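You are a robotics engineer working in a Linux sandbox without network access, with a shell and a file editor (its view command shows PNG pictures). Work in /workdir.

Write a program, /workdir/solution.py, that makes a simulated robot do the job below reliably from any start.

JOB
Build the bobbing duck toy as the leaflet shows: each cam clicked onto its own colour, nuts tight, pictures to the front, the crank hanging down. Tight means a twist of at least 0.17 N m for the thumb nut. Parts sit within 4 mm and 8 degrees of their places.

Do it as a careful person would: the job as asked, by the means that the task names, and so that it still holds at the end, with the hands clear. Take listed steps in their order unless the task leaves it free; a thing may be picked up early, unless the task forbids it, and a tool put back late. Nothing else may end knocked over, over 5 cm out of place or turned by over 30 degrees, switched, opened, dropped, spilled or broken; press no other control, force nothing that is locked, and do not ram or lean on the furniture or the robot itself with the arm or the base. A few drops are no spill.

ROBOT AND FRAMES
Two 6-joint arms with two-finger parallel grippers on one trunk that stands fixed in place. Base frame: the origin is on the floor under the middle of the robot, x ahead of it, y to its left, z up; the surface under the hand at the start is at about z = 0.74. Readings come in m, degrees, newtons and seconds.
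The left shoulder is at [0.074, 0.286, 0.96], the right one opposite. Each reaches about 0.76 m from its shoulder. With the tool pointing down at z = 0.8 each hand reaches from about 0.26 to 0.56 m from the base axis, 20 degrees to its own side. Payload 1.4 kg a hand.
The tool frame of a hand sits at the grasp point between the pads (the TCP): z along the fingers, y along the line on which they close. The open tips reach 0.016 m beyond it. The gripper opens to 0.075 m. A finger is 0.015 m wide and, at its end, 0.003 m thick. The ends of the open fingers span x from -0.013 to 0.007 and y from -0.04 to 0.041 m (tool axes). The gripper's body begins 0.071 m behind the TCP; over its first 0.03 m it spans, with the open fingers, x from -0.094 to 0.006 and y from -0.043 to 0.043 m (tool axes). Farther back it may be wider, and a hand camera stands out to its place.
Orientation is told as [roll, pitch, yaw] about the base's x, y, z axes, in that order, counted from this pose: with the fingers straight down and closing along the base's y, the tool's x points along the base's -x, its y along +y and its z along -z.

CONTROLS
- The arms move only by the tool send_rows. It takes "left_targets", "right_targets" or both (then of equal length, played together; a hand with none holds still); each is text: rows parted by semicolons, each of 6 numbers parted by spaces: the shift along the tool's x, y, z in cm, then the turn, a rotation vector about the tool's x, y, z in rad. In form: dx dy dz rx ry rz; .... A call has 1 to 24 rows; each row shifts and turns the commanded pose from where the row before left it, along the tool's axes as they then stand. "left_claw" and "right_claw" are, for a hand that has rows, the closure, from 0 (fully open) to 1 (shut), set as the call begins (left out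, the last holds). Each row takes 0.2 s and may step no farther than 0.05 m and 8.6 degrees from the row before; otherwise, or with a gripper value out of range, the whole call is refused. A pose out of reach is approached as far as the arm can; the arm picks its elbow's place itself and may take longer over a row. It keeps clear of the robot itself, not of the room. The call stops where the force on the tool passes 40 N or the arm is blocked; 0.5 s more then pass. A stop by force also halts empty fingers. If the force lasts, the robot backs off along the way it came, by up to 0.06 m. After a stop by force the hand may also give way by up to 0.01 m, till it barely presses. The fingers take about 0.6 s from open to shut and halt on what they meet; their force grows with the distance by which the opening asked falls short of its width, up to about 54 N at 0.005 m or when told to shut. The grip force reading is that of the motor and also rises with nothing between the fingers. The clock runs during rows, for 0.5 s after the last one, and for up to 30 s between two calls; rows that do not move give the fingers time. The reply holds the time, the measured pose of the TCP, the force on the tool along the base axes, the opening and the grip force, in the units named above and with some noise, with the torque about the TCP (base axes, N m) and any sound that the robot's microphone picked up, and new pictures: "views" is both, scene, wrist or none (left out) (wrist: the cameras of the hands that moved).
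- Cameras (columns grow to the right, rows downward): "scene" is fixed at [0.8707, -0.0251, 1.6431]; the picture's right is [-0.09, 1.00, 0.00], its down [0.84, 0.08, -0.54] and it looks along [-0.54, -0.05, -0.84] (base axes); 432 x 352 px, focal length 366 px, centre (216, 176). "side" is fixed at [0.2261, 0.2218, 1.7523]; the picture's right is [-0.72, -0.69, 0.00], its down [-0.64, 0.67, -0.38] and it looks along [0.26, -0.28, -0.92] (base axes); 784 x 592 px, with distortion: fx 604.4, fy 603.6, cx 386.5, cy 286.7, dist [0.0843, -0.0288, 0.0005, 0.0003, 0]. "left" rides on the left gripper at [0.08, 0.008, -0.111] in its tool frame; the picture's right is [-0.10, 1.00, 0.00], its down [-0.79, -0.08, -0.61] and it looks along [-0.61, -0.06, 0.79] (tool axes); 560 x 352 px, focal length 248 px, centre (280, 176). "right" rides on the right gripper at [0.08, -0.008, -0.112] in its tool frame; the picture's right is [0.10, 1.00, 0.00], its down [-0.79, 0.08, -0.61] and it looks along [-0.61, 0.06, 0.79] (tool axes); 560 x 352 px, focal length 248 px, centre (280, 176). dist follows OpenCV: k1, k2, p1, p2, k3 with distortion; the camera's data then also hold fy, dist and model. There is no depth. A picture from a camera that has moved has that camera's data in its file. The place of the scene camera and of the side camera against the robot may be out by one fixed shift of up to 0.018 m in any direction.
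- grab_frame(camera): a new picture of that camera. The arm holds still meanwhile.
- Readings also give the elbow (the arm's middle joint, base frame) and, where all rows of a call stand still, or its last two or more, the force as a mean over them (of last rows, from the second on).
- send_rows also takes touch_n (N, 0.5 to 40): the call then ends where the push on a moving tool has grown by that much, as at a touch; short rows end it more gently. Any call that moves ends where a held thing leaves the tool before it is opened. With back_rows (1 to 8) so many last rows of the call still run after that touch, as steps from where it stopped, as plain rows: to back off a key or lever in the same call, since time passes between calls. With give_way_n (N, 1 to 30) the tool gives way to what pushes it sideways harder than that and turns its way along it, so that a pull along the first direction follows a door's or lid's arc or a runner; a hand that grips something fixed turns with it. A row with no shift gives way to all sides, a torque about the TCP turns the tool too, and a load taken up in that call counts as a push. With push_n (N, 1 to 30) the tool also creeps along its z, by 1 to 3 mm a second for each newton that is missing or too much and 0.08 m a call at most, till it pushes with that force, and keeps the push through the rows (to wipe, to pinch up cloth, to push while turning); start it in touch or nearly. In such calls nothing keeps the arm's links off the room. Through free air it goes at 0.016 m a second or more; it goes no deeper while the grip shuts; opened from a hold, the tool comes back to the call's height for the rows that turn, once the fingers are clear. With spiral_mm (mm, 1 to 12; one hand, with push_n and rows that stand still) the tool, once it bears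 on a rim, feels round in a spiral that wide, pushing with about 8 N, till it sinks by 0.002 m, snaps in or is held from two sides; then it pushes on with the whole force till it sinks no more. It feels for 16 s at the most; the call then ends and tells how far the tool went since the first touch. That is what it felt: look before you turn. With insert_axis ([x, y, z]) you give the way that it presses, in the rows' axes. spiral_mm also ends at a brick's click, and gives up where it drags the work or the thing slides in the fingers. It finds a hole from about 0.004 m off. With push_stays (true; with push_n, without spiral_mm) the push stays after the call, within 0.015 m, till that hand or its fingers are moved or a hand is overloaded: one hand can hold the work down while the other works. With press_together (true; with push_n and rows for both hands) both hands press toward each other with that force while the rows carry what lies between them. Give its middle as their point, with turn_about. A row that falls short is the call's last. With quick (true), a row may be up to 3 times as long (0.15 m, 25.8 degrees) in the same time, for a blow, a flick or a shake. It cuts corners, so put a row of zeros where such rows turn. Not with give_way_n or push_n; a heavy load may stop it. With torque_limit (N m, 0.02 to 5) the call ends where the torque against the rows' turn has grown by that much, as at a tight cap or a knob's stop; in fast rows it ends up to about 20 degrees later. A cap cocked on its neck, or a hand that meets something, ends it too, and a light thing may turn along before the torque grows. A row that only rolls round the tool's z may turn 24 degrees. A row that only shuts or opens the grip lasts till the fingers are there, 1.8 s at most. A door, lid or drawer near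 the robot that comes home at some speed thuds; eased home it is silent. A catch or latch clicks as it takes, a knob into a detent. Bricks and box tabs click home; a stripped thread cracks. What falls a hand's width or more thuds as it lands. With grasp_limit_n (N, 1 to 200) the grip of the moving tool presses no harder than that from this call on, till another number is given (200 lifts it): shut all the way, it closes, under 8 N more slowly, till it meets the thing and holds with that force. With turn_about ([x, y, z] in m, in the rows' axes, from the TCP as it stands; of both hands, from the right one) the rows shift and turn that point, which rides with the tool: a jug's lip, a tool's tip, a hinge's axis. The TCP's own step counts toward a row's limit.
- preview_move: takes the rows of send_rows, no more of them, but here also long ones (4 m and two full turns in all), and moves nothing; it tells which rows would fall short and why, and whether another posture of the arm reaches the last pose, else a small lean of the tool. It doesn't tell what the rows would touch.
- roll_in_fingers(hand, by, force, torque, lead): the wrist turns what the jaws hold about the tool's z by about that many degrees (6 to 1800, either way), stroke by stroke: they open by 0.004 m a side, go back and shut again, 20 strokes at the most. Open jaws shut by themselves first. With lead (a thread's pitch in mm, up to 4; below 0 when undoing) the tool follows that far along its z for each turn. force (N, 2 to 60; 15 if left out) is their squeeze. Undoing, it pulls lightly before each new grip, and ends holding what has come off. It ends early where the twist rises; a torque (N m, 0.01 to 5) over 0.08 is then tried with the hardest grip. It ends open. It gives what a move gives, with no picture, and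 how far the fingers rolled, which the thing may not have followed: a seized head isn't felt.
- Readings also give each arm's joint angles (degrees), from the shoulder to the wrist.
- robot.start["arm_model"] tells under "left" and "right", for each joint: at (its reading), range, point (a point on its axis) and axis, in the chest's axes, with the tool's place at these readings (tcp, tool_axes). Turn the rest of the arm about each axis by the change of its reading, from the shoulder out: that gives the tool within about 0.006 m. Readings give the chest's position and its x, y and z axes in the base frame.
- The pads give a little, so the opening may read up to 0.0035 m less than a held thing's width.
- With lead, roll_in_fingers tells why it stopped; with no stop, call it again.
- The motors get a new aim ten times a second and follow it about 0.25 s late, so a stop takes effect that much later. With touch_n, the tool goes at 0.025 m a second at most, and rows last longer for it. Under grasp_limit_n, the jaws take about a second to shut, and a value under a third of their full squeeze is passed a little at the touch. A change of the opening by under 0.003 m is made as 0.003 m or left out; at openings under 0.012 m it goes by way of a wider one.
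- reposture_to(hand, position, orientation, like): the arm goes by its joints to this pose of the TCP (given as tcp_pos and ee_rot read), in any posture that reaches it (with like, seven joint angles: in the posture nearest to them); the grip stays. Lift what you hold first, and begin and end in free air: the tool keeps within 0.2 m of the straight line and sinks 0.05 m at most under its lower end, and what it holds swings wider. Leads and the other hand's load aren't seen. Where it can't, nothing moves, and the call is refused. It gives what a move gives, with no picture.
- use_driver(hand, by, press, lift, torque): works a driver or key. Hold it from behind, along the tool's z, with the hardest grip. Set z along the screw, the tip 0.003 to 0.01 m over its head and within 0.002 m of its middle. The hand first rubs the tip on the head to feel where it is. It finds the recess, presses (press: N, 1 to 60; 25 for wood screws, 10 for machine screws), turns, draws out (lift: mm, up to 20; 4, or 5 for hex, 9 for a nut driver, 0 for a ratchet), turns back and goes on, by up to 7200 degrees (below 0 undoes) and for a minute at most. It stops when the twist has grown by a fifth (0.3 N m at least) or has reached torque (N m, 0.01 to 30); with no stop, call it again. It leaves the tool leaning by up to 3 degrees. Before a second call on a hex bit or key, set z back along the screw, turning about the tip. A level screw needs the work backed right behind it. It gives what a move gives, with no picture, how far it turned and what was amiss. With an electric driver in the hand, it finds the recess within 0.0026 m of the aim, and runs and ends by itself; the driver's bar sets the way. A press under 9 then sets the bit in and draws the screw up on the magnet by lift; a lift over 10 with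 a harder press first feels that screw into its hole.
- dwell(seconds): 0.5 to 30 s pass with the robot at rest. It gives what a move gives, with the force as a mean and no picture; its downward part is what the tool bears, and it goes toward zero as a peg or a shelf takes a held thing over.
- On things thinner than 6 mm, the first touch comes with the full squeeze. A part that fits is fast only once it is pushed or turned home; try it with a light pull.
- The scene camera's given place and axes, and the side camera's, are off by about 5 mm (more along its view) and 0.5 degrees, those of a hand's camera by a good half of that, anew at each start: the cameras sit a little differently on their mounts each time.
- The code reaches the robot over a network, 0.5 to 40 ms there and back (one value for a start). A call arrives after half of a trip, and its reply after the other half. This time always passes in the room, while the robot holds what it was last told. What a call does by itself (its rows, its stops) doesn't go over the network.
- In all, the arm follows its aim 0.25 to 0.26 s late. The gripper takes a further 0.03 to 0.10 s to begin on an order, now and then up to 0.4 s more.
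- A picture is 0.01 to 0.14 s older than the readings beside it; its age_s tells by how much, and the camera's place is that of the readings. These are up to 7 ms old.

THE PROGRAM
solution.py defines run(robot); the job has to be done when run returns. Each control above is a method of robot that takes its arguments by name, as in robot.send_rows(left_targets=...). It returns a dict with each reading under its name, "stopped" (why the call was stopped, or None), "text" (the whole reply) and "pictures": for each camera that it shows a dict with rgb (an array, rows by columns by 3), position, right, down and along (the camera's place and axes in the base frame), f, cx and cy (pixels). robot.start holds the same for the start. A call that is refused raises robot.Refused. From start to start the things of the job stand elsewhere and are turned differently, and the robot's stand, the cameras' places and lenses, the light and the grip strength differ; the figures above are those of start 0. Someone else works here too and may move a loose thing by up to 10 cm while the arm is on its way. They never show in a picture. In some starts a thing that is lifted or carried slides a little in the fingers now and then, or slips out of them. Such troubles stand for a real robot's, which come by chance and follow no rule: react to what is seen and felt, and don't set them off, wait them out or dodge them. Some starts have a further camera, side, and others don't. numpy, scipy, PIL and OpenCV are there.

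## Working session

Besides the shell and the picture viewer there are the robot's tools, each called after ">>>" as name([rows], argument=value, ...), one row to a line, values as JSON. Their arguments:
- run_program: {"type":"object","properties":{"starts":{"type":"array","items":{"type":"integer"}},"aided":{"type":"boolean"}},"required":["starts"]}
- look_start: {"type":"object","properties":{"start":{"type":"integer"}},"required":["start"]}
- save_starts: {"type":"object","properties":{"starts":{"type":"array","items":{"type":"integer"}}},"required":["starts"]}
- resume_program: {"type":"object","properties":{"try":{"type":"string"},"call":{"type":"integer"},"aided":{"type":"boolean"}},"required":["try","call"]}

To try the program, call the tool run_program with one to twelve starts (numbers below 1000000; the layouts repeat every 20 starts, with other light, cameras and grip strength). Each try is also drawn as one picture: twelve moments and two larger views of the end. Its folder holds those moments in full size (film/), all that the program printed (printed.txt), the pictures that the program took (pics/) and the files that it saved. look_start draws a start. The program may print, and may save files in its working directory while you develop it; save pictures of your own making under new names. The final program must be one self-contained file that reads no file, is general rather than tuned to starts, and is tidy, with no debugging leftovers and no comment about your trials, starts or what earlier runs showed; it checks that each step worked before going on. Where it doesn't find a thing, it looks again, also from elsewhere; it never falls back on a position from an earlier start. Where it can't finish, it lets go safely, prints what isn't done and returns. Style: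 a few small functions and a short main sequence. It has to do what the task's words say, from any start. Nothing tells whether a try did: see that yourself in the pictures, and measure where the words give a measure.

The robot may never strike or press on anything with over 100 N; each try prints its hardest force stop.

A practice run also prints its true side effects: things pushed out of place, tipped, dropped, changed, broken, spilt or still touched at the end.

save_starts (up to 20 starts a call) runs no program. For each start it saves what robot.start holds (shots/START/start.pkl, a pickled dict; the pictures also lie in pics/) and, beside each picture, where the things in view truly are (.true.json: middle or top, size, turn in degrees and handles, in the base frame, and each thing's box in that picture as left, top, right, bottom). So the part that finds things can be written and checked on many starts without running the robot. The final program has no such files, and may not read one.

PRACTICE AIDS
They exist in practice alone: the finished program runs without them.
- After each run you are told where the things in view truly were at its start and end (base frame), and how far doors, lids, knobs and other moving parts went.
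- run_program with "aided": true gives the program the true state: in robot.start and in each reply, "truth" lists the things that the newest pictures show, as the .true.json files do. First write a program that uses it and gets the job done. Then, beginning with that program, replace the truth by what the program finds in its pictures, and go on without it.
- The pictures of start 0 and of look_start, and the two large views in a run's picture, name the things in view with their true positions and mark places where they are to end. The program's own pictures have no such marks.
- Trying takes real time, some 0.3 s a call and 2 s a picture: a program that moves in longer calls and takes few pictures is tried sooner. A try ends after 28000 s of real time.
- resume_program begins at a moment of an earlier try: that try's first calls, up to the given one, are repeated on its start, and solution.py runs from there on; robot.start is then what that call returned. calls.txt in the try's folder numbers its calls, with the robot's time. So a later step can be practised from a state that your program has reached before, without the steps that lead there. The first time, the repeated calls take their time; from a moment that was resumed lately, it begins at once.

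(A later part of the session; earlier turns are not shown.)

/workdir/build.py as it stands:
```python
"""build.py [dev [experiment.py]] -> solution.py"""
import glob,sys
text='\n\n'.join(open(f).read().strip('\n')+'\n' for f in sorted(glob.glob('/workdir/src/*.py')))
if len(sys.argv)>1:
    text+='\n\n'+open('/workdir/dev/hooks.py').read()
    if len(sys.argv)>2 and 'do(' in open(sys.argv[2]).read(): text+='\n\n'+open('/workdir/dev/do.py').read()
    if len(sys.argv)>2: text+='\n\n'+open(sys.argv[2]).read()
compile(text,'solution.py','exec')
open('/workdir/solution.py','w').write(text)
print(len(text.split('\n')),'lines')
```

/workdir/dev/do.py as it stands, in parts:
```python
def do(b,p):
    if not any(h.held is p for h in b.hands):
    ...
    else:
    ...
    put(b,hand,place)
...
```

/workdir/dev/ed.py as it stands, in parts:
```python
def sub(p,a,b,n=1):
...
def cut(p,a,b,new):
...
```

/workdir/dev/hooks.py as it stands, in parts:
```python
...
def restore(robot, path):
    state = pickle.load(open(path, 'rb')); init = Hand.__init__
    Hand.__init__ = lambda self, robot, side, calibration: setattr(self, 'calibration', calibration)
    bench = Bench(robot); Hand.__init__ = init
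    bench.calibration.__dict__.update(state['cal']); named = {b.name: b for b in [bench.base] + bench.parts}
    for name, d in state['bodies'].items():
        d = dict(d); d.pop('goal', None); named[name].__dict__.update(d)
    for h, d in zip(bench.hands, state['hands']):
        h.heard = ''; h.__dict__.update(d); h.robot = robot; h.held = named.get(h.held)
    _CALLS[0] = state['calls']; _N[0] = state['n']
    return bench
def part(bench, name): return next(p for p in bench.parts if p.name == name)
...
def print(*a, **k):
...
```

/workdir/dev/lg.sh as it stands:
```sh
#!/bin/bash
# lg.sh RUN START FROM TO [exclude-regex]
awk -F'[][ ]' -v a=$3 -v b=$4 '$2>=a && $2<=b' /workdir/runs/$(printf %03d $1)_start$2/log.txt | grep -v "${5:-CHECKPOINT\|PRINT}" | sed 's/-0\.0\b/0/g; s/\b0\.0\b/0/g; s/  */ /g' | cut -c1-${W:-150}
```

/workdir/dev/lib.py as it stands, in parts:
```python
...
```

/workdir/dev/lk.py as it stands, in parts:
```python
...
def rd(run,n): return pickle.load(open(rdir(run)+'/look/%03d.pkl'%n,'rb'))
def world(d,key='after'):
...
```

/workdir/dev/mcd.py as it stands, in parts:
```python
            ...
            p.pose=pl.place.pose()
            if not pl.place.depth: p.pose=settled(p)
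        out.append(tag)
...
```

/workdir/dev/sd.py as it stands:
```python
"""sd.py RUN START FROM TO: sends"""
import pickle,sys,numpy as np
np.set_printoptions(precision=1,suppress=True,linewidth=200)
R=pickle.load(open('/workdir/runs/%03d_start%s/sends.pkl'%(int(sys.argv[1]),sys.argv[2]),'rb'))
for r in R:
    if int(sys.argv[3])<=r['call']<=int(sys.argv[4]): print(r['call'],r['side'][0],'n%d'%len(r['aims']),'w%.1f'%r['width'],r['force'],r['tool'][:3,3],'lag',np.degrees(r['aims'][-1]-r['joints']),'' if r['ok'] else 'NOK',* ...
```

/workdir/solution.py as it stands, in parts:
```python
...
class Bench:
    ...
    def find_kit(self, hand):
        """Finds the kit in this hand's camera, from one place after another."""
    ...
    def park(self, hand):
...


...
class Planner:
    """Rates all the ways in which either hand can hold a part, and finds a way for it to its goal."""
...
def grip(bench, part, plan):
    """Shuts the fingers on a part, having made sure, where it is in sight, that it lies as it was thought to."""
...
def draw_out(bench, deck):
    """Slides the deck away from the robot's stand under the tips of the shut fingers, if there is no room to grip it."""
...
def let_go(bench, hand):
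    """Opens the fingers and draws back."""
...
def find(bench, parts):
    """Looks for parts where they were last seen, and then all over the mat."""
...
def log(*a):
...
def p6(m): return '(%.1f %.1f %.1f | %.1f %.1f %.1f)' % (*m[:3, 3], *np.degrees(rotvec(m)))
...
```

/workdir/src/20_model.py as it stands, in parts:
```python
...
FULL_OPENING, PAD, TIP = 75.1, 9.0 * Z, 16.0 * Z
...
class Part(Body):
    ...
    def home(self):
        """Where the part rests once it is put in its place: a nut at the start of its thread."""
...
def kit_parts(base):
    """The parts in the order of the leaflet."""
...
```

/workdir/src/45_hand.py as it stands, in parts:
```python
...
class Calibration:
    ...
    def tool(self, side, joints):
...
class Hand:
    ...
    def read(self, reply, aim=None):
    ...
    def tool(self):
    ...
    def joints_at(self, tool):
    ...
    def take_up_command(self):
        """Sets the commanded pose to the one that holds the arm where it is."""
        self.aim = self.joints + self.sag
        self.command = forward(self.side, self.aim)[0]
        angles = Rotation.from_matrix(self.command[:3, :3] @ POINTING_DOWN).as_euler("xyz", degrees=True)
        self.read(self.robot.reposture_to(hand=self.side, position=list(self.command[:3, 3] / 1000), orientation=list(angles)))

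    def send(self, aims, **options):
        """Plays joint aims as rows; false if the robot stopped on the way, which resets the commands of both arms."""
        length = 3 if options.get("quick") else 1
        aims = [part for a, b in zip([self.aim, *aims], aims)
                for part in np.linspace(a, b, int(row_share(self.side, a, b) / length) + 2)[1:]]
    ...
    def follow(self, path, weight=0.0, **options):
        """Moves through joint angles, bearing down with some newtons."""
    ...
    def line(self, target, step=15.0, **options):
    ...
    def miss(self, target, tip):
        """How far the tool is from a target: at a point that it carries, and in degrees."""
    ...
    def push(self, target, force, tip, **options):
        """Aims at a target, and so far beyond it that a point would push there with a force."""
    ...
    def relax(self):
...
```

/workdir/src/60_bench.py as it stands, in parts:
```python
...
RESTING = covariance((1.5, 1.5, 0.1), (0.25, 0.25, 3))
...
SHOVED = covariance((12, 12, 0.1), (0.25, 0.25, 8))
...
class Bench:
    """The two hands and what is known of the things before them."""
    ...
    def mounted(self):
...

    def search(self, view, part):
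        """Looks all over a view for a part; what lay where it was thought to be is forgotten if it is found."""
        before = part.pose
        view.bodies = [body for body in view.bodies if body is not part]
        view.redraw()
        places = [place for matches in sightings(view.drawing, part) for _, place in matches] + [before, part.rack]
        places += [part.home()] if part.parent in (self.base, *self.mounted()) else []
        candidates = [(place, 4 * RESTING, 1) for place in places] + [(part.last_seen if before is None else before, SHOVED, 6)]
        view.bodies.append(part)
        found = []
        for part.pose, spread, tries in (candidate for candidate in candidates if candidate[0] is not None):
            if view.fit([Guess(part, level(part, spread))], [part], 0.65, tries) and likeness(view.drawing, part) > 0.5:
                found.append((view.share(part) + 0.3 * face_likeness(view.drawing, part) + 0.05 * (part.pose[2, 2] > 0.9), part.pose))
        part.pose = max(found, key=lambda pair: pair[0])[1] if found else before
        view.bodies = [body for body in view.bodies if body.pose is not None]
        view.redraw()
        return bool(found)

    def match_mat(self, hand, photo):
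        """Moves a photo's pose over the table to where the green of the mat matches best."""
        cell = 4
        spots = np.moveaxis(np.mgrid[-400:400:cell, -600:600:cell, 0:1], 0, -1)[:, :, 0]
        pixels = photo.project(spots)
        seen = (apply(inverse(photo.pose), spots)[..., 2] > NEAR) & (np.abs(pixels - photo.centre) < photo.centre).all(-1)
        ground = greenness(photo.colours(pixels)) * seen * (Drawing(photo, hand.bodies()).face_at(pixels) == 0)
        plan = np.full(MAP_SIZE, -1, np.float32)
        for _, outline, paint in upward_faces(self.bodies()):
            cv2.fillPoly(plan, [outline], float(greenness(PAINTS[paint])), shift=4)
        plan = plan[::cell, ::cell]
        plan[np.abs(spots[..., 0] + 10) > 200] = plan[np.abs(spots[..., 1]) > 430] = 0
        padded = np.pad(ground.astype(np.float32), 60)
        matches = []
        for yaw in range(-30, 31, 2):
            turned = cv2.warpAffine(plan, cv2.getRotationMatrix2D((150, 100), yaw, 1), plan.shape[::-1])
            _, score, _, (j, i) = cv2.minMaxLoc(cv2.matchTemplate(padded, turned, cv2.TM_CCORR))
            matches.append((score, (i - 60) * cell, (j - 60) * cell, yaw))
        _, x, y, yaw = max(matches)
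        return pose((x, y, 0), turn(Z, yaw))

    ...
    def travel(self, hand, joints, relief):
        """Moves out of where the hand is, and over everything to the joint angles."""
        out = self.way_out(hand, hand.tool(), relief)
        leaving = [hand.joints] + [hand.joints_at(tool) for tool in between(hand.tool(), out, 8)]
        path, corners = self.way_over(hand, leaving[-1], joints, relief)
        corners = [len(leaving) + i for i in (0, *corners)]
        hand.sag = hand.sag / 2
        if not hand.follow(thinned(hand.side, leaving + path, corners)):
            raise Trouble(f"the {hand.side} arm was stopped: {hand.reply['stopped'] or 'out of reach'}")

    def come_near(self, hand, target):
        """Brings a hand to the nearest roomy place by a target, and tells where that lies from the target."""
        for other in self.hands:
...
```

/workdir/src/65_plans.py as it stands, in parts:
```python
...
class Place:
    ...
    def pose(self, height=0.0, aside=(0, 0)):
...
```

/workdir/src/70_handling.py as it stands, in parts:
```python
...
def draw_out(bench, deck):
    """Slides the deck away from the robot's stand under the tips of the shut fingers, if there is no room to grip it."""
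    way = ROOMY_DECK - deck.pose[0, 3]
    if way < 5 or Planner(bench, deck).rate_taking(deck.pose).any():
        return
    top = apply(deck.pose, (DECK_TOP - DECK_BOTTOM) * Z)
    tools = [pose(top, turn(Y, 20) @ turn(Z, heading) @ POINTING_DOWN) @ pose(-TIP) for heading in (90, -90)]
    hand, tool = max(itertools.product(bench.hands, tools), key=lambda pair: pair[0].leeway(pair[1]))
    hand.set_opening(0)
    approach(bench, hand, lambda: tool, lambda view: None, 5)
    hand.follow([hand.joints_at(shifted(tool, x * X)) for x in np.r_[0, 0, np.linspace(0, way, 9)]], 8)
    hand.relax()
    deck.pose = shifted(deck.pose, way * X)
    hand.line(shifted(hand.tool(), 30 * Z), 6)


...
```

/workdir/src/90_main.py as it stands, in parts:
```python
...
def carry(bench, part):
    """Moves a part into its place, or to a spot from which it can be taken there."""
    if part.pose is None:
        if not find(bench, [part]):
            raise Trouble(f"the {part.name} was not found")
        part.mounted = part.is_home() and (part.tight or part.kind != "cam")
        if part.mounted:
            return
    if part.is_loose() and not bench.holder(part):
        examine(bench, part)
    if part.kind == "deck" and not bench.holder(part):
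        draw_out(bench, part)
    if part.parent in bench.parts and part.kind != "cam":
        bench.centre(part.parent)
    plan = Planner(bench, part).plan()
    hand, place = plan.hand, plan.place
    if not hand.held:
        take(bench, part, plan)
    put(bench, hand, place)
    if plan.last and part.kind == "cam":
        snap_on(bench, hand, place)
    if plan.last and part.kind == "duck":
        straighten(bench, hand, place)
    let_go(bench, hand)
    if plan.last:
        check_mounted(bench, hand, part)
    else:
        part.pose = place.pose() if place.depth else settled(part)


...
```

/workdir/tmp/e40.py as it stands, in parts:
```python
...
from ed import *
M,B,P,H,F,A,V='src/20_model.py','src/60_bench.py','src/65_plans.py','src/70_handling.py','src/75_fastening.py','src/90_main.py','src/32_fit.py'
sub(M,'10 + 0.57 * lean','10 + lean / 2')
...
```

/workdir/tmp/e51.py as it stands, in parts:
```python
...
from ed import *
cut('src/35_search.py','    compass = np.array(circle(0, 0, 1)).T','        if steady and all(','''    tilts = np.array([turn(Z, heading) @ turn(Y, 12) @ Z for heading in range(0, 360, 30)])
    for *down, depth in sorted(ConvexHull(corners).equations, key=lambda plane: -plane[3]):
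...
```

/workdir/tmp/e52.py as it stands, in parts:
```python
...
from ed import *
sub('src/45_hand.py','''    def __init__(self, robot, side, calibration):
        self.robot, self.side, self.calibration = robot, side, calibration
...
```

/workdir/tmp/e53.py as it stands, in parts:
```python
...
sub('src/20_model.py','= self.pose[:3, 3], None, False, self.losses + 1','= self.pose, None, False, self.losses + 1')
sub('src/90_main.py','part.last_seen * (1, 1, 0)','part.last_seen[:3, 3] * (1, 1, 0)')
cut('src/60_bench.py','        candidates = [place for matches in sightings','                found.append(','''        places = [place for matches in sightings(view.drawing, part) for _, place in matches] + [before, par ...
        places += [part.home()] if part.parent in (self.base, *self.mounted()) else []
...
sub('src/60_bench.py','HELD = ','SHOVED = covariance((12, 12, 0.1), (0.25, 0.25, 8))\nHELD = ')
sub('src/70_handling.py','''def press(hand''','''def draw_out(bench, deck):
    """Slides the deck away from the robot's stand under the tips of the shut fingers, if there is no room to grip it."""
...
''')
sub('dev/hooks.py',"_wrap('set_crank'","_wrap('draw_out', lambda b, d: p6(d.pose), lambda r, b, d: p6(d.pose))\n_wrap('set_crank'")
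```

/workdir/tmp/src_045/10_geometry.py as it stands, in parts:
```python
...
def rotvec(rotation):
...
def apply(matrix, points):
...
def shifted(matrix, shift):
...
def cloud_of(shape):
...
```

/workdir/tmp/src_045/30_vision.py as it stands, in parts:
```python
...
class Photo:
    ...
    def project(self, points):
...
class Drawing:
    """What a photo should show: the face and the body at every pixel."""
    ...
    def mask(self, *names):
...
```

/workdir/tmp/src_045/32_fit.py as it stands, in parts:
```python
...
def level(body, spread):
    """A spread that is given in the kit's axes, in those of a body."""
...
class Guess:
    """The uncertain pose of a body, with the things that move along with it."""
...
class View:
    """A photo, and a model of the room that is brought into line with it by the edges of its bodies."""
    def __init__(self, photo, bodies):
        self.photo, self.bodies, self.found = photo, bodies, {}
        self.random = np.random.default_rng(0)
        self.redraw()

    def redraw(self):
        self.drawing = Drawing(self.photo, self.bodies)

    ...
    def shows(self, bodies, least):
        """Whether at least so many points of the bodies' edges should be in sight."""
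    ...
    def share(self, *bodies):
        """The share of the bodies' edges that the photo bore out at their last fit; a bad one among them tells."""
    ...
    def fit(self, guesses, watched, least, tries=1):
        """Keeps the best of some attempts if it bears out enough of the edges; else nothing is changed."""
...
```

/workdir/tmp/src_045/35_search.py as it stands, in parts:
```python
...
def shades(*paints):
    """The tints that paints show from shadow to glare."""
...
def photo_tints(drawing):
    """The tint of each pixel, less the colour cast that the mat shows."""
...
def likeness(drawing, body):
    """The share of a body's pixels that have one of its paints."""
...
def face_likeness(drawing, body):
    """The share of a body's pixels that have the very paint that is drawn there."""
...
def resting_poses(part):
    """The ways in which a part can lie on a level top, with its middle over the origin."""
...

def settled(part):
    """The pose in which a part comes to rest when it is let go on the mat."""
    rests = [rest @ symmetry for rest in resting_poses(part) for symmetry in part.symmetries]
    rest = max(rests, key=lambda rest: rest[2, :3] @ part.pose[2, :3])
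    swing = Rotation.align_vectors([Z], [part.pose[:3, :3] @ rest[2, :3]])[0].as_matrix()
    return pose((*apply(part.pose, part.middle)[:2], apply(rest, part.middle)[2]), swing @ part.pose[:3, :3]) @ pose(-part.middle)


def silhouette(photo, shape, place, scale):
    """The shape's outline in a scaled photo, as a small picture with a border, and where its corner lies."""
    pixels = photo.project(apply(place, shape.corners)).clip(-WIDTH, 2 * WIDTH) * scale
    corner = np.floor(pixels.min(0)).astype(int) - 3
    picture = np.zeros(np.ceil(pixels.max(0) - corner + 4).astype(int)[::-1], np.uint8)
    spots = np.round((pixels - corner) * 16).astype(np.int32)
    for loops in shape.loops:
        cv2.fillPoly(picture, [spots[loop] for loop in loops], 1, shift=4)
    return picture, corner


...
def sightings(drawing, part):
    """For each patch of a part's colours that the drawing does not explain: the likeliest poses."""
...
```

>>> run_program(starts=[107,103,104])

```text
start 107: the program ran to its end; ended at 46 s after 30 calls; force stops 0; side effects: none; picture: runs/046_start107/film.png
truly, at the start (base frame, m): side cheek middle [0.484, 0.21, 0.792], turned -90.0 degrees; side cheek middle [0.484, 0.11, 0.792], turned -90.0 degrees; crankshaft middle [0.479, -0.11, 0.778], turned -90.0 degrees; pond deck middle [0.224, -0.11, 0.757], turned -90.0 degrees; push rod middle [0.484, -0.32, 0.789], turned -90.0 degrees; rod duck middle [0.309, -0.3, 0.765], turned -67.0 degrees; push rod middle [0.484, -0.38, 0.789], turned -90.0 degrees; rod duck middle [0.332, -0.368, 0.765], turned -89.0 degrees; push rod middle [0.484, -0.44, 0.789], turned -90.0 degrees; rod duck middle [0.324, -0.453, 0.765], turned -90.0 degrees; teal wave crest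 middle [0.349, 0.18, 0.767], turned -90.0 degrees; blue wave crest middle [0.414, 0.18, 0.772], turned -90.0 degrees; bulrush middle [0.279, 0.225, 0.793], turned -90.0 degrees; bulrush middle [0.279, 0.095, 0.793], turned -90.0 degrees; card frog middle [0.279, 0.16, 0.774], turned -90.0 degrees; red cam middle [0.409, -0.445, 0.765], turned -90.0 degrees
truly, at the end (base frame, m): side cheek middle [0.484, 0.21, 0.792], turned -90.0 degrees; side cheek middle [0.484, 0.11, 0.792], turned -90.0 degrees; crankshaft middle [0.479, -0.11, 0.778], turned -90.0 degrees; pond deck middle [0.225, -0.11, 0.757], turned -90.0 degrees; push rod middle [0.484, -0.32, 0.789], turned -90.0 degrees; rod duck middle [0.309, -0.3, 0.765], turned -67.0 degrees; push rod middle [0.484, -0.38, 0.789], turned -90.0 degrees; rod duck middle [0.332, -0.368, 0.765], turned -89.0 degrees; push rod middle [0.484, -0.44, 0.789], turned -90.0 degrees; rod duck middle [0.324, -0.453, 0.765], turned -90.0 degrees; teal wave crest middle [0.349, 0.18, 0.767], turned -90.0 degrees; blue wave crest middle [0.414, 0.18, 0.772], turned -90.0 degrees; bulrush middle [0.279, 0.225, 0.793], turned -90.0 degrees; bulrush middle [0.279, 0.095, 0.793], turned -90.0 degrees; card frog middle [0.279, 0.16, 0.774], turned -90.0 degrees; red cam middle [0.409, -0.445, 0.765], turned -90.0 degrees
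          ~~~~~~~~~~~~^^
Refused: it found no way there; nothing moved

start 103: the program ran to its end; ended at 45 s after 21 calls; force stops 0; side effects: none; picture: runs/046_start103/film.png
truly, at the start (base frame, m): side cheek middle [0.484, 0.41, 0.792], turned -90.0 degrees; side cheek middle [0.484, 0.31, 0.792], turned -90.0 degrees; crankshaft middle [0.479, 0.089, 0.778], turned -90.0 degrees; pond deck middle [0.224, 0.09, 0.757], turned -90.0 degrees; push rod middle [0.484, -0.12, 0.789], turned -90.0 degrees; rod duck middle [0.324, -0.109, 0.765], turned -90.0 degrees; push rod middle [0.484, -0.18, 0.789], turned -90.0 degrees; rod duck middle [0.341, -0.183, 0.765], turned -36.0 degrees; push rod middle [0.484, -0.24, 0.789], turned -90.0 degrees; rod duck middle [0.314, -0.243, 0.765], turned 145.0 degrees; teal wave crest middle [0.349, 0.38, 0.767], turned -90.0 degrees; blue wave crest middle [0.414, 0.38, 0.772], turned -90.0 degrees; bulrush middle [0.279, 0.425, 0.793], turned -90.0 degrees; bulrush middle [0.279, 0.295, 0.793], turned -90.0 degrees; card frog middle [0.279, 0.36, 0.774], turned -90.0 degrees; red cam middle [0.409, -0.245, 0.765], turned -90.0 degrees
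truly, at the end (base frame, m): side cheek middle [0.484, 0.41, 0.792], turned -90.0 degrees; side cheek middle [0.484, 0.31, 0.792], turned -90.0 degrees; crankshaft middle [0.479, 0.09, 0.778], turned -90.0 degrees; pond deck middle [0.246, 0.025, 0.757], turned -90.0 degrees; push rod middle [0.484, -0.12, 0.789], turned -90.0 degrees; rod duck middle [0.324, -0.109, 0.765], turned -90.0 degrees; push rod middle [0.484, -0.18, 0.789], turned -90.0 degrees; rod duck middle [0.341, -0.183, 0.765], turned -36.0 degrees; push rod middle [0.484, -0.24, 0.789], turned -90.0 degrees; rod duck middle [0.314, -0.243, 0.765], turned 145.0 degrees; teal wave crest middle [0.349, 0.38, 0.767], turned -90.0 degrees; blue wave crest middle [0.414, 0.38, 0.772], turned -90.0 degrees; bulrush middle [0.279, 0.425, 0.793], turned -90.0 degrees; bulrush middle [0.279, 0.295, 0.793], turned -90.0 degrees; card frog middle [0.279, 0.36, 0.774], turned -90.0 degrees; red cam middle [0.409, -0.245, 0.765], turned -90.0 degrees

start 104: the program ran to its end; ended at 47 s after 30 calls; force stops 0; side effects: none; picture: runs/046_start104/film.png
truly, at the start (base frame, m): side cheek middle [0.484, 0.26, 0.792], turned -90.0 degrees; side cheek middle [0.484, 0.16, 0.792], turned -90.0 degrees; crankshaft middle [0.479, -0.061, 0.778], turned -90.0 degrees; pond deck middle [0.224, -0.06, 0.757], turned -90.0 degrees; push rod middle [0.484, -0.27, 0.789], turned -90.0 degrees; rod duck middle [0.324, -0.259, 0.765], turned -90.0 degrees; push rod middle [0.484, -0.33, 0.789], turned -90.0 degrees; rod duck middle [0.304, -0.331, 0.765], turned -90.0 degrees; push rod middle [0.484, -0.39, 0.789], turned -90.0 degrees; rod duck middle [0.324, -0.403, 0.765],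 turned -90.0 degrees; teal wave crest middle [0.349, 0.23, 0.767], turned -90.0 degrees; blue wave crest middle [0.414, 0.23, 0.772], turned -90.0 degrees; bulrush middle [0.279, 0.275, 0.793], turned -90.0 degrees; bulrush middle [0.279, 0.145, 0.793], turned -90.0 degrees; card frog middle [0.279, 0.21, 0.774], turned -90.0 degrees; red cam middle [0.409, -0.395, 0.765], turned -90.0 degrees
truly, at the end (base frame, m): side cheek middle [0.484, 0.26, 0.792], turned -90.0 degrees; side cheek middle [0.484, 0.16, 0.792], turned -90.0 degrees; crankshaft middle [0.479, -0.061, 0.778], turned -90.0 degrees; pond deck middle [0.224, -0.06, 0.757], turned -90.0 degrees; push rod middle [0.484, -0.27, 0.789], turned -90.0 degrees; rod duck middle [0.324, -0.259, 0.765], turned -90.0 degrees; push rod middle [0.484, -0.33, 0.789], turned -90.0 degrees; rod duck middle [0.304, -0.331, 0.765], turned -90.0 degrees; push rod middle [0.484, -0.39, 0.789], turned -90.0 degrees; rod duck middle [0.324, -0.403, 0.765], turned -90.0 degrees; teal wave crest middle [0.349, 0.23, 0.767], turned -90.0 degrees; blue wave crest middle [0.414, 0.23, 0.772], turned -90.0 degrees; bulrush middle [0.279, 0.275, 0.793], turned -90.0 degrees; bulrush middle [0.279, 0.145, 0.793], turned -90.0 degrees; card frog middle [0.279, 0.21, 0.774], turned -90.0 degrees; red cam middle [0.409, -0.395, 0.765], turned -90.0 degrees
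          ~~~~~~~~~~~~^^
Refused: it found no way there; nothing moved
```

```bash
cd /workdir; for s in 107 104 103; do W=260 bash dev/lg.sh 46 $s 8 40 | grep -v '^ *[~^]'; grep 'File "solution' runs/046_start$s/log.txt | cut -c1-70 | tr '\n' ' '; python3 dev/sd.py 46 $s 10 40; done; tail -5 runs/046_start107/calls.txt
```

```text
[8 18] LOOK 2 r (11.5 17.5 -1.1 | -1.9 1.7 -1.7) 0.88/883 0.98/375 0.99/388 
[8 18] draw_out (-135.0 0 0 | 0 0 0)
[11 26] LOOK 3 r (0.1 -1.2 0 | -0.4 -0.6 0.4) 0.98/231 0.98/44 0.99/429 
[13 28] LOOK 4 r (-0.2 -0.1 0.1 | -0.1 -0.1 0) 0.98/214 1.00/25 0.99/428 
[16 33] draw_out -> (-116.0 0 0 | 0 0 0)
[19 38] LOOK 5 r (-1.3 -0.9 -0.5 | 0 0.2 -0.1) 0.78/300 0.90/105 0.97/339 
[19 38] fit pond deck NO 0.32/419 (0 0 0 | 0 0 0) s0
[19 38] fit pond deck ok 0.95/382 (-18.5 -0.1 0 | 0 1.0 0.2) s4
[20 39] SHORT ["right hand out of reach, approached as far as the arm can: row 1 (row 1: the arm would meet the robot's body; short by 0.006 m and 0 degrees)"]
[23 42] SHORT ["right hand out of reach, approached as far as the arm can: row 1 (row 1: the arm would meet the robot's body; short by 0.008 m and 0 degrees)"]
[26 44] SHORT ["right hand out of reach, approached as far as the arm can: row 1 (row 1: the arm would meet the robot's body; short by 0.008 m and 0 degrees)"]
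[29 46] SHORT ["right hand out of reach, approached as far as the arm can: row 1 (row 1: the arm would meet the robot's body; short by 0.004 m and 1.0 degrees)"]
[29 46] Traceback (most recent call last):
[29 46] END real 41 cpu 4
  File "solution.py", line 2300, in run   File "solution.py", line 2365, in experiment   File "solution.py", line 1776, in grip   File "solution.py", line 1750, in approach   File "solution.py", line 1167, in line   File "solution.py", line 1162, in follow   File "solution.py", line 2256, in _logged_send   File "solution.py", line 1139, in send   File "solution.py", line 1125, in take_up_command   File "solution.py", line 2269, in call 10 r n21 w0.0 [0.3, -0.1, 0.2] [-129.3   -0.8   47.1] lag [ 0.1  0.3 -0.1 -0.1  0.1  0.2] 
11 r n1 w0.0 [0.5, -0.9, 0.9] [-129.3   -0.8   47. ] lag [ 0.1  0.3 -0.1 -0.   0.1  0.2]  wrist
12 r n3 w0.0 [-1.3, -0.5, 1.6] [-129.1   -0.6   35.6] lag [-0.2  0.7 -0.2 -0.   0.4  0. ] 
13 r n1 w0.0 [-1.2, -0.9, 0.8] [-129.1   -0.6   35.6] lag [-0.2  0.7 -0.2 -0.   0.4  0. ]  wrist
14 r n12 w0.0 [-4.7, -0.9, 7.7] [-123.8    0.4   30.2] lag [-0.8  1.4 -0.2 -5.8 -3.2  1.7] 
15 r n1 w0.0 [-0.6, 1.4, 1.5] [-125.5    0.7   31.3] lag [ 0.   0.1 -0.  -0.3 -0.5  0.1] 
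16 r n6 w0.0 [0.5, 0.2, -2.2] [-126.1    0.8   60.4] lag [-0.1 -0.8 -0.4  0.3 -0.   0.1] 
17 r n3 w65.9 [0.1, -0.6, -0.1] [-126.1    1.    60.5] lag [-0.  0.  0.  0. -0. -0.]  0.12117177097203724
18 r n9 w65.9 [1.1, 0.7, -1.5] [-115.8    0.6   48.1] lag [ 0.1 -0.2  0.1  0.2 -0.3 -0.3] 
19 r n1 w65.9 [0.1, 1.0, -1.4] [-115.9    0.6   48.1] lag [ 0.1 -0.2  0.1  0.1 -0.3 -0.3]  wrist
22 r n1 w65.9 [-0.9, -0.4, 0.4] [-129.1   -1.3   47.8] lag [ 1.2 -1.2  0.8  0.   0.3 -1.3] NOK
25 r n1 w65.9 [0.1, -0.2, 0.1] [-129.1   -1.2   47.9] lag [ 1.3 -1.4  1.   0.3  0.  -1.3] NOK
28 r n1 w65.9 [0.2, 1.1, -0.6] [-129.2   -1.2   48.2] lag [ 1.3 -1.6  1.1 -0.   0.  -1.4] NOK
[8 19] LOOK 2 r (7.7 5.7 -0.3 | -0.6 0.8 -0.3) 0.89/849 0.98/309 0.99/409 
[8 19] draw_out (-135.0 0 0 | 0 0 0)
[11 27] LOOK 3 r (0.6 2.4 0.7 | 0.2 -0.4 0.3) 0.99/219 1.00/45 1.00/431 
[13 29] LOOK 4 r (0 0.4 0.2 | 0 -0.1 0) 0.98/223 1.00/18 1.00/436 
[16 34] draw_out -> (-116.0 0 0 | 0 0 0)
[19 39] LOOK 5 r (-0.8 -1.7 -0.8 | -0.2 0.3 -0.2) 0.82/297 0.88/102 0.98/329 
[19 39] fit pond deck NO 0.29/410 (0 0 0 | 0 0 0) s0
[19 39] fit pond deck ok 0.95/387 (-19.4 0.1 0.1 | 0 0.5 0) s4
[20 41] SHORT ["right hand out of reach, approached as far as the arm can: row 1 (row 1: the arm would meet the robot's body; short by 0.007 m and 0 degrees)"]
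[23 43] SHORT ["right hand out of reach, approached as far as the arm can: row 1 (row 1: the arm would meet the robot's body; short by 0.007 m and 1.0 degrees)"]
[26 45] SHORT ["right hand out of reach, approached as far as the arm can: row 1 (row 1: the arm would meet the robot's body; short by 0.008 m and 1.0 degrees)"]
[29 47] SHORT ["right hand out of reach, approached as far as the arm can: row 1 (row 1: the arm would meet the robot's body; short by 0.004 m and 0 degrees)"]
[29 47] Traceback (most recent call last):
[29 47] END real 40 cpu 4
  File "solution.py", line 2300, in run   File "solution.py", line 2365, in experiment   File "solution.py", line 1776, in grip   File "solution.py", line 1750, in approach   File "solution.py", line 1167, in line   File "solution.py", line 1162, in follow   File "solution.py", line 2256, in _logged_send   File "solution.py", line 1139, in send   File "solution.py", line 1125, in take_up_command   File "solution.py", line 2269, in call 10 r n21 w0.0 [-1.5, -3.3, -0.2] [-129.5   -1.8   47. ] lag [ 0.2  0.3 -0.2 -0.1  0.2  0.2] 
11 r n1 w0.0 [-1.5, -2.1, 0.7] [-129.6   -1.7   46.9] lag [ 0.1  0.3 -0.3 -0.1  0.2  0.2]  wrist
12 r n3 w0.0 [-0.3, 0.5, 1.1] [-130.7   -2.5   35.7] lag [-0.3  0.5  0.2 -0.6  0.5  0.2] 
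13 r n1 w0.0 [-0.5, 0.5, 1.1] [-130.7   -2.5   35.7] lag [-0.3  0.5  0.2 -0.6  0.5  0.2]  wrist
14 r n12 w0.0 [-5.6, -1.3, 6.3] [-125.1   -0.3   30.4] lag [-1.2  1.9 -0.3 -5.4 -3.2  1.9] 
15 r n1 w0.0 [-0.4, 1.4, -0.3] [-127.5   -1.8   31.9] lag [ 0.   0.1 -0.  -0.7 -0.3  0. ] 
16 r n7 w0.0 [0.9, 0.5, -1.7] [-127.7   -1.6   61.6] lag [-0.1 -0.9 -0.  -0.1 -0.  -0.1] 
17 r n3 w66.3 [-0.7, 0.9, -0.4] [-127.5   -1.5   61.7] lag [ 0.  -0.   0.1 -0.  -0.   0. ]  0.12117177097203724
18 r n9 w66.3 [1.4, 1.7, -0.3] [-117.     0.1   47.3] lag [ 0.  -0.3  0.   0.1 -0.4  0. ] 
19 r n1 w66.3 [1.9, 1.2, -0.8] [-117.1    0.1   47.5] lag [ 0.  -0.3 -0.   0.1 -0.4  0. ]  wrist
22 r n1 w66.3 [-1.8, -1.7, 0.9] [-131.4   -2.2   46.9] lag [ 1.1 -1.4  0.8 -0.5  0.  -1. ] NOK
25 r n1 w66.3 [0.4, 0.3, -0.6] [-131.5   -2.3   47.2] lag [ 1.2 -1.6  1.  -0.7  0.  -1.1] NOK
28 r n1 w66.3 [0.6, 1.6, -0.9] [-131.6   -2.4   47.2] lag [ 1.2 -1.8  1.1 -0.8 -0.  -1.2] NOK
[8 20] LOOK 2 r (-11.2 -5.1 1.6 | 1.7 -2.6 -0.2) 0.86/645 0.98/152 0.98/392 
[8 20] draw_out (-135.0 0 0 | 0 0 0)
[12 32] LOOK 3 l (1.3 -3.0 -0.6 | -0.6 -0.4 0.1) 0.76/268 0.00/0 1.00/425 
[15 35] LOOK 4 l (-0.1 -0.2 -0.1 | -0.1 0 0) 0.80/241 0.00/0 0.99/436 
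[18 41] draw_out -> (-116.0 0 0 | 0 0 0)
[21 45] LOOK 5 l (-1.1 1.3 -0.8 | 0.2 0.2 0) 0.86/336 0.96/72 0.99/338 
[21 45] fit pond deck NO 0.35/444 (0 0 0 | 0 0 0) s0
[21 45] fit pond deck NO 0.37/433 (0 0 0 | 0 0 0) s0
[21 45] search pond deck none 3.2s
[21 45] TROUBLE the pond deck is not where it was
[21 45] END real 42 cpu 8
10 r n16 w75.0 [-1.1, 0.1, 0.4] [ -57.6 -516.6  242.9] lag [-0.1 -0.   0.2 -0.3 -0.   0. ] 
11 l n23 w0.0 [-1.2, 1.7, 0.2] [-129.2    0.2   47.4] lag [-0.   0.3 -0.  -0.1 -0.1 -0.2] 
12 l n1 w0.0 [-2.0, 1.0, 0.4] [-129.2    0.1   47.4] lag [-0.   0.3 -0.  -0.1 -0.1 -0.1]  wrist
13 l n1 w0.0 [-0.7, 1.0, -0.3] [-129.5   -1.    45.8] lag [ 0.   0.7 -0.1  0.5 -0.  -0.5] 
14 l n3 w0.0 [1.2, -1.0, 0.4] [-131.6    1.6   35.5] lag [ 0.4  0.7 -0.  -0.1  0.  -0.5] 
15 l n1 w0.0 [0.1, -1.0, 0.6] [-131.5    1.9   35.4] lag [ 0.3  0.6 -0.  -0.2 -0.  -0.5]  wrist
16 l n12 w0.0 [-4.5, 0.7, 6.7] [-123.4    1.    30.4] lag [ 0.8  1.8 -0.3 -5.5  2.9 -1.4] 
17 l n1 w0.0 [-1.7, 0.8, 0.7] [-124.9    1.5   31.1] lag [ 0.   0.1 -0.  -0.3  0.3  0. ] 
18 l n7 w0.0 [2.6, -1.7, -2.2] [-124.6    0.6   61.1] lag [ 0.1 -0.9  0.   0.1  0.  -0.1] 
19 l n3 w66.0 [0.7, -0.5, -0.3] [-124.5    0.5   60.8] lag [ 0.   0.  -0.   0.2  0.  -0. ]  0.12117177097203724
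20 l n9 w66.0 [-0.3, 0.6, 0.1] [-115.9    0.9   48.2] lag [-0.2 -0.3  0.1 -0.2  0.1  0.1] 
21 l n1 w66.0 [0.9, -0.8, -0.7] [-115.9    0.9   48.4] lag [-0.2 -0.2  0.1 -0.2  0.1  0. ]  wrist
25 43.0 s reposture_to
26 43.7 s send_rows
27 44.4 s reposture_to
28 45.1 s reposture_to
29 45.9 s send_rows
```

```bash
cd /workdir; grep -H "TROUBLE.*is not where it was" runs/0[234]*/log.txt | sed 's/runs\///; s/\/log.txt//; s/TROUBLE the//; s/is not where it was//' | awk '{k=$1; sub(/:.*/,"",k); if(!(k in s)){s[k]=1; print}}' | tr '\n' ';'; echo
```

```text
035_start1:[248 438]  left nut ;036_start10:[168 291]  red cam ;036_start13:[795 1294]  green cam's duck ;036_start16:[708 1190]  red cam's duck ;036_start7:[214 379]  left nut ;038_start23:[99 181]  blue cam ;038_start24:[754 1250]  left nut ;038_start34:[657 771]  red cam ;038_start38:[438 788]  right nut ;043_start43:[90 194]  blue cam ;043_start48:[749 1304]  green cam's duck ;044_start60:[622 1145]  red cam's rod ;044_start61:[263 448]  left nut ;044_start62:[454 926]  red cam's duck ;044_start63:[599 1254]  red cam's rod ;044_start65:[436 838]  green cam's rod ;045_start104:[414 756]  right nut ;046_start103:[21 45]  pond deck ;
```

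```bash
cd /workdir/dev; cat > t48.py <<'E'
"""deck search without a hint"""
from lk import *
import collections
stats=collections.Counter()
def test(run,n,true,verbose=False):
    d=rd(run,n); ph,B=world(d); b=Bench.__new__(Bench); b.base=B['base']; b.parts=[q for q in B.values() if isinstance(q,Part)]
    for q in b.parts: q.mounted=q.name in d['mounted']
    p=[q for q in kit_parts(b.base) if q.kind=='deck'][0]; p.pose=true
    others=[x for x in B.values() if x.name!='pond deck']; seen=Drawing(ph,others+[p]).mask(p.name).sum()
    pix=ph.project(apply(true,cloud_of(p.shape))); frac=((np.abs(pix-ph.centre)<ph.centre).all(1)).mean()
    if frac<0.3 or seen<3000: return
    p.pose=None; p.rack=None; view=View(ph,others); t=time.time()
    if verbose:
        for m in sightings(view.drawing,p): print('  ',[(int(s),np.round(q[:3,3]),np.round(np.degrees(rotvec(q)))) for s,q in m])
    ok=b.search(view,p); err=ok and np.linalg.norm(apply(p.pose,cloud_of(p.shape))-apply(true,cloud_of(p.shape)),axis=1).mean()
    res='none' if not ok else 'ok' if err<4 else 'BAD'; stats[res]+=1
    print(run,n,'frac %.2f px %d'%(frac,seen),res,'%.0f'%err,'%.1fs'%(time.time()-t),flush=True)
if len(sys.argv)<2:
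    test('46:103',5,pose((-113,-65,0)),True)
    for n in range(39,45): test('45:107',n,pose((-157.5,0,0)),True)
for s in sys.argv[1:]:
    k=0
    for n in range(1,34):
        if rd('45:'+s,n)['held']=='pond deck': break
        test('45:'+s,n,pose((-135,0,0)))
print(stats)
E
python3 t48.py 2>&1 | cut -c1-400
```

```text
   [(15179, array([-169.,    7.,   29.]), array([-54.,  78.,  54.])), (15179, array([-164.,   22.,   29.]), array([ 54., -78.,  54.])), (15142, array([-178.,   27.,   29.]), array([ 84.,  59., -84.])), (15142, array([-183.,   12.,   29.]), array([-84., -59., -84.])), (15101, array([-185.,   24.,   29.]), array([ 77.,  64., -77.]))]
46:103 5 frac 1.00 px 16252 none 0 2.2s
45:107 39 frac 0.60 px 14230 none 0 0.3s
   [(9484, array([-229.,  153.,   13.]), array([ -16., -179.,   -0.])), (9432, array([-229.,  152.,   -3.]), array([  0.,   0., 170.])), (9372, array([-230.,  159.,   -3.]), array([  0.,   0., -10.])), (9372, array([-230.,  159.,   13.]), array([179., -16.,   0.])), (9278, array([-240.,  139.,   -3.]), array([0., 0., 0.]))]
   [(5026, array([-199.,   27.,    0.]), array([0., 0., 0.])), (5026, array([-199.,   26.,   16.]), array([180.,  -0.,   0.])), (4998, array([-201.,   20.,   -0.]), array([  0.,   0., -10.])), (4998, array([-201.,   19.,   16.]), array([179., -16.,   0.])), (4811, array([-195.,   43.,   16.]), array([ 116., -138.,    0.]))]
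   [(6030, array([-224.,  102.,   13.]), array([ -16., -179.,   -0.])), (5969, array([-226.,  102.,   13.]), array([179., -16.,   0.])), (5963, array([-224.,  102.,   -3.]), array([  0.,   0., 170.])), (5963, array([-226.,  102.,   -3.]), array([  0.,   0., -10.])), (5827, array([-227.,  103.,   -3.]), array([  0.,   0., 180.]))]
   [(203, array([ 52., 392.,   0.]), array([  -0.,   -0., -140.])), (203, array([ 52., 392.,  16.]), array([  62., -169.,    0.])), (203, array([ 51., 391.,  16.]), array([-169.,  -62.,   -0.])), (198, array([ 51., 391.,   0.]), array([ 0.,  0., 40.])), (170, array([ 46., 393.,   0.]), array([ 0.,  0., 50.]))]
45:107 40 frac 0.62 px 9411 none 0 6.3s
   [(11221, array([-219.,  -73.,   -0.]), array([  0.,   0., 120.])), (11221, array([-219.,  -73.,   16.]), array([ -90., -156.,   -0.])), (11212, array([-220.,  -71.,   -0.]), array([  0.,   0., -60.])), (11212, array([-220.,  -72.,   16.]), array([156., -90.,   0.])), (11200, array([-221.,  -68.,   16.]), array([163., -76.,   0.]))]
   [(10936, array([-223., -102.,   13.]), array([ -76., -163.,   -0.])), (10896, array([-223., -102.,   -3.]), array([  0.,   0., 130.])), (10697, array([-228., -101.,   -3.]), array([  0.,   0., 110.])), (10577, array([-226.,  -80.,   -3.]), array([  0.,   0., 120.])), (10577, array([-225.,  -80.,   13.]), array([ -90., -156.,   -0.]))]
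   [(7165, array([-215.,  -85.,   26.]), array([ 62.,  74., -62.])), (7165, array([-212., -101.,   26.]), array([-62., -74., -62.])), (7001, array([-214., -101.,   26.]), array([-69.,  69.,  69.])), (7001, array([-214.,  -85.,   26.]), array([ 69., -69.,  69.])), (6829, array([-216., -105.,   26.]), array([-84.,  59.,  84.]))]
   [(155, array([  50., -409.,   13.]), array([-116., -138.,   -0.])), (152, array([  67., -408.,   13.]), array([ 147., -103.,    0.])), (148, array([  17., -420.,   -3.]), array([  0.,   0., 100.])), (148, array([  13., -421.,   -3.]), array([  0.,   0., -80.])), (148, array([  17., -419.,   13.]), array([ 138., -116.,    0.]))]
45:107 41 frac 0.59 px 9518 none 0 7.7s
45:107 44 frac 0.66 px 13989 none 0 0.3s
Counter({'none': 5})
```

```bash
cd /workdir/dev; grep -n -A8 "^PAINTS" ../src/30_vision.py; cat > x.py <<'E'
from lk import *
for run,n,true in [('46:103',5,(-113,-65,0)),('45:107',39,(-157.5,0,0)),('45:107',44,(-157.5,0,0))]+[('45:%d'%s,k,(-135,0,0)) for s in range(100,110) for k in (2,)]:
    d=rd(run,n); ph,B=world(d); p=B.get('pond deck') or [q for q in kit_parts(B['base']) if q.kind=='deck'][0]; p.pose=pose(true)
    others=[x for x in B.values() if x.name!='pond deck']; D=Drawing(ph,others+[p]); m=cv2.erode((D.paints=='pond')[D.face].astype(np.uint8),np.ones((5,5)))>0
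    if m.sum()<200: print(run,'hidden'); continue
    t=photo_tints(D)[m]; mat=(D.paints=='mat')[D.face]
    print(run,n,m.sum(),'rgb',np.median(ph.rgb[m],0),'mat',np.median(ph.rgb[mat],0),'tint',np.median(t,0),'d pond %.3f d mat %.3f'%(np.median(shades('pond').query(t)[0]),np.median(shades('mat').query(t)[0])))
E
python3 x.py
```

```text
5:PAINTS = {"mat": (110, 150, 142), "wood": (235, 203, 133), "table": (216, 195, 150),
6-          "grass": (169, 230, 135), "pond": (129, 195, 238), "hole": (80, 60, 40),
7-          "steel": (170, 165, 150), "red": (194, 70, 58), "green": (83, 170, 88),
8-          "blue": (61, 108, 175), "yellow": (240, 176, 52), "brass": (220, 172, 47),
9-          "teal": (52, 135, 148), "navy": (51, 85, 137), "leaf": (72, 130, 59),
10-          "olive": (117, 125, 42), "card": (188, 192, 172), "oak": (201, 165, 104),
11-          "reed": (62, 132, 70), "finger": (55, 55, 58)}
12-
13-
46:103 5 12519 rgb [109. 181. 229.] mat [ 91. 132. 129.] tint [-0.32  1.06  0.27] d pond 0.031 d mat 0.218
45:107 39 11718 rgb [184. 251. 255.] mat [121. 169. 156.] tint [-0.23  1.11  0.11] d pond 0.031 d mat 0.037
45:107 44 10780 rgb [206. 255. 255.] mat [132. 182. 168.] tint [-0.16  1.12  0.08] d pond 0.025 d mat 0.020
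45:100 2 6754 rgb [239. 255. 255.] mat [135. 177. 164.] tint [-0.07  1.13  0.03] d pond 0.021 d mat 0.013
45:101 2 7684 rgb [181. 228. 232.] mat [107. 141. 132.] tint [-0.22  1.1   0.09] d pond 0.022 d mat 0.025
45:102 2 6016 rgb [221. 255. 255.] mat [124. 163. 146.] tint [-0.14  1.12  0.07] d pond 0.023 d mat 0.018
45:103 2 704 rgb [192. 253. 255.] mat [106. 140. 126.] tint [-0.25  1.11  0.11] d pond 0.026 d mat 0.040
45:104 2 1261 rgb [185. 236. 231.] mat [108. 144. 128.] tint [-0.21  1.1   0.1 ] d pond 0.028 d mat 0.032
45:105 hidden
45:106 2 9903 rgb [211. 255. 255.] mat [120. 163. 154.] tint [-0.15  1.12  0.05] d pond 0.020 d mat 0.010
45:107 2 447 rgb [186. 254. 255.] mat [106. 147. 133.] tint [-0.24  1.11  0.11] d pond 0.022 d mat 0.034
45:108 2 10440 rgb [206. 235. 235.] mat [118. 151. 141.] tint [-0.16  1.11  0.06] d pond 0.021 d mat 0.015
45:109 hidden
```

```bash
cd /workdir; cat > tmp/e54.py <<'E'
import sys; sys.path.insert(0,'/workdir/dev')
from ed import *
cut('src/35_search.py','def settled(','def silhouette(','''def settled(part, place):
    """The pose in which a part comes to rest when it is let go over the mat."""
    rests = [rest @ symmetry for rest in resting_poses(part) for symmetry in part.symmetries]
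    rest = max(rests, key=lambda rest: rest[2, :3] @ place[2, :3])
    swing = Rotation.align_vectors([Z], [place[:3, :3] @ rest[2, :3]])[0].as_matrix()
    return pose((*apply(place, part.middle)[:2], apply(rest, part.middle)[2]), swing @ place[:3, :3]) @ pose(-part.middle)


''')
sub('src/90_main.py','else settled(part)','else settled(part, part.pose)')
sub('dev/mcd.py','settled(p)','settled(p,p.pose)')
cut('src/60_bench.py','    def search(self','    def match_mat','''    def candidates(self, view, part):
        """Poses from which a part may be found in a view, each with its spread and the least that must show of it.

        The deck is too large and too pale to be sighted by its colours, so it is tried all round where it was.
        """
        places = [place for matches in sightings(view.drawing, part) for _, place in matches] + [part.pose, part.rack]
        places += [part.home()] if part.parent in (self.base, *self.mounted()) else []
        last = part.last_seen if part.pose is None else part.pose
        shifts = itertools.product(range(-90, 91, 30), range(-90, 91, 30), [0]) if part.kind == "deck" else []
        return ([(place, 4 * RESTING, 10) for place in places if place is not None]
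                + [(shifted(settled(part, last), shift), SHOVED, 150) for shift in shifts])

    def search(self, view, part):
        """Looks all over a view for a part; what lay where it was thought to be is forgotten if it is found."""
        before, others = part.pose, [body for body in view.bodies if body is not part]
        view.redraw(others)
        found = []
        for part.pose, spread, least in self.candidates(view, part):
            view.redraw(others + [part])
            if view.shows([part], least) and view.fit([Guess(part, level(part, spread))], [part], 0.65) and likeness(view.drawing, part) > 0.5:
                found.append((view.share(part) + 0.3 * face_likeness(view.drawing, part) + 0.05 * (part.pose[2, 2] > 0.9), part.pose))
        part.pose = max(found, key=lambda pair: pair[0])[1] if found else before
        view.redraw(others + [part] * (part.pose is not None))
        return bool(found)

''')
sub('src/32_fit.py','''        self.photo, self.bodies, self.found = photo, bodies, {}
        self.random = np.random.default_rng(0)
        self.redraw()

    def redraw(self):
        self.drawing''','''        self.photo, self.found = photo, {}
        self.random = np.random.default_rng(0)
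        self.redraw(bodies)

    def redraw(self, bodies=None):
        self.bodies = bodies or self.bodies
        self.drawing''')
sub('src/45_hand.py','''        """Sets the commanded pose to the one that holds the arm where it is."""
''','''        """Sets the commanded pose to the one that holds the arm where it is; the robot may refuse that near its own body."""
''')
sub('src/45_hand.py','''        self.read(self.robot.reposture_to(hand=self.side, position=list(self.command[:3, 3] / 1000), orientation=list(angles)))
''','''        try:
            self.read(self.robot.reposture_to(hand=self.side, position=list(self.command[:3, 3] / 1000), orientation=list(angles)))
            self.in_step = True
        except self.robot.Refused:
            self.in_step = False
''')
sub('src/60_bench.py','''or 'out of reach'}")
''','''or 'out of reach'}")
        if not hand.in_step:
            hand.take_up_command()
''')
sub('dev/hooks.py',"h.heard = ''; h.__dict__","h.heard = ''; h.in_step = True; h.__dict__")
cut('src/70_handling.py','    hand.follow([hand.joints_at(shifted(tool, x * X))','    hand.line(shifted(hand.tool(), 30','''    hand.push(tool, -5 * Z, TIP)
    for pull in range(0, 16, 3):
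        hand.push(shifted(tool, way * X), pull * X - 5 * Z, TIP)
        if hand.miss(shifted(tool, way * X), TIP)[0][0] < 2:
            break
    hand.relax()
    deck.pose = shifted(deck.pose, -hand.miss(tool, TIP)[0][0] * X)
''')
E
python3 tmp/e54.py; cd dev; sed -i 's/p.pose=None; p.rack=None; view/p.pose=None; p.rack=None; p.last_seen=shifted(true,(*RNG.uniform(-70,70,2),0)); view/; s/^stats=/RNG=np.random.default_rng(1); stats=/; s/,True)/)/' t48.py; (python3 t48.py > /tmp/a.txt 2>&1; python3 t48.py 103 >> /tmp/a.txt 2>&1) & python3 t48.py 100 > /tmp/b.txt 2>&1; wait; cat /tmp/a.txt /tmp/b.txt
```

```text
46:103 5 frac 1.00 px 16252 ok 1 22.3s
45:107 39 frac 0.60 px 14230 ok 1 13.1s
45:107 40 frac 0.62 px 9411 ok 1 25.9s
45:107 41 frac 0.59 px 9518 ok 1 25.6s
45:107 44 frac 0.66 px 13989 ok 1 16.2s
Counter({'ok': 5})
45:103 3 frac 0.42 px 8172 ok 0 7.6s
45:103 6 frac 0.42 px 10257 ok 1 18.6s
45:103 7 frac 0.45 px 11982 ok 0 25.1s
45:103 8 frac 0.46 px 10547 ok 1 23.5s
45:103 14 frac 0.36 px 4747 ok 0 15.1s
45:103 16 frac 0.68 px 12445 ok 1 23.1s
45:103 17 frac 0.74 px 15150 ok 1 23.7s
45:103 18 frac 0.75 px 16798 ok 0 27.1s
45:103 19 frac 1.00 px 3019 ok 1 2.7s
45:103 26 frac 1.00 px 18825 ok 0 28.1s
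45:103 27 frac 0.98 px 20420 ok 1 16.0s
45:103 28 frac 0.99 px 20125 ok 1 14.1s
45:103 29 frac 1.00 px 16026 ok 1 10.9s
45:103 32 frac 0.78 px 18167 ok 0 10.7s
45:103 33 frac 0.75 px 18759 ok 0 12.5s
Counter({'ok': 15})
45:100 1 frac 0.63 px 9683 ok 0 12.9s
45:100 2 frac 0.58 px 8754 ok 0 9.5s
45:100 3 frac 0.40 px 8074 ok 0 10.5s
45:100 11 frac 1.00 px 8416 ok 0 13.8s
45:100 12 frac 1.00 px 8918 ok 0 14.7s
45:100 13 frac 1.00 px 8426 ok 0 17.6s
45:100 14 frac 0.33 px 3796 ok 0 10.9s
45:100 15 frac 0.31 px 3376 ok 1 8.6s
45:100 16 frac 0.83 px 12746 ok 0 18.8s
45:100 17 frac 0.80 px 14264 ok 0 17.2s
45:100 18 frac 0.81 px 15556 ok 0 20.8s
45:100 21 frac 1.00 px 18516 ok 1 17.8s
45:100 22 frac 0.99 px 20600 ok 1 13.0s
45:100 23 frac 0.98 px 21199 ok 1 20.1s
45:100 24 frac 1.00 px 14783 ok 0 22.0s
45:100 27 frac 0.85 px 20594 ok 1 17.9s
45:100 28 frac 0.82 px 23353 ok 1 16.9s
45:100 29 frac 0.88 px 17013 ok 0 17.3s
45:100 32 frac 0.56 px 14623 ok 0 13.7s
45:100 33 frac 0.56 px 16610 ok 0 9.4s
Counter({'ok': 20})
```

```bash
cd /workdir; cat > exp/e21.py <<'E'
def experiment(robot):
    bench = Bench(robot); left, right = bench.hands
    for hand, other in ((left, right), (right, left)):
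        bench.park(other); bench.find_kit(hand)
    deck = part(bench, 'pond deck'); real = Planner.rate_taking
    Planner.rate_taking = lambda self, place, least_room=1: np.zeros(3)
    draw_out(bench, deck)
    Planner.rate_taking = real
    for k in range(3):
        try:
            if deck.pose is None: find(bench, [deck])
            draw_out(bench, deck)
            plan = Planner(bench, deck).plan()
            grip(bench, deck, plan); log('GRIPPED', p6(deck.pose), plan.hand.width); let_go(bench, plan.hand); break
        except Trouble as t: log('TROUBLE', t)
E
python3 build.py dev exp/e21.py && python3 -c "import runpy; runpy.run_path('solution.py')"
```

```text
2389 lines
```

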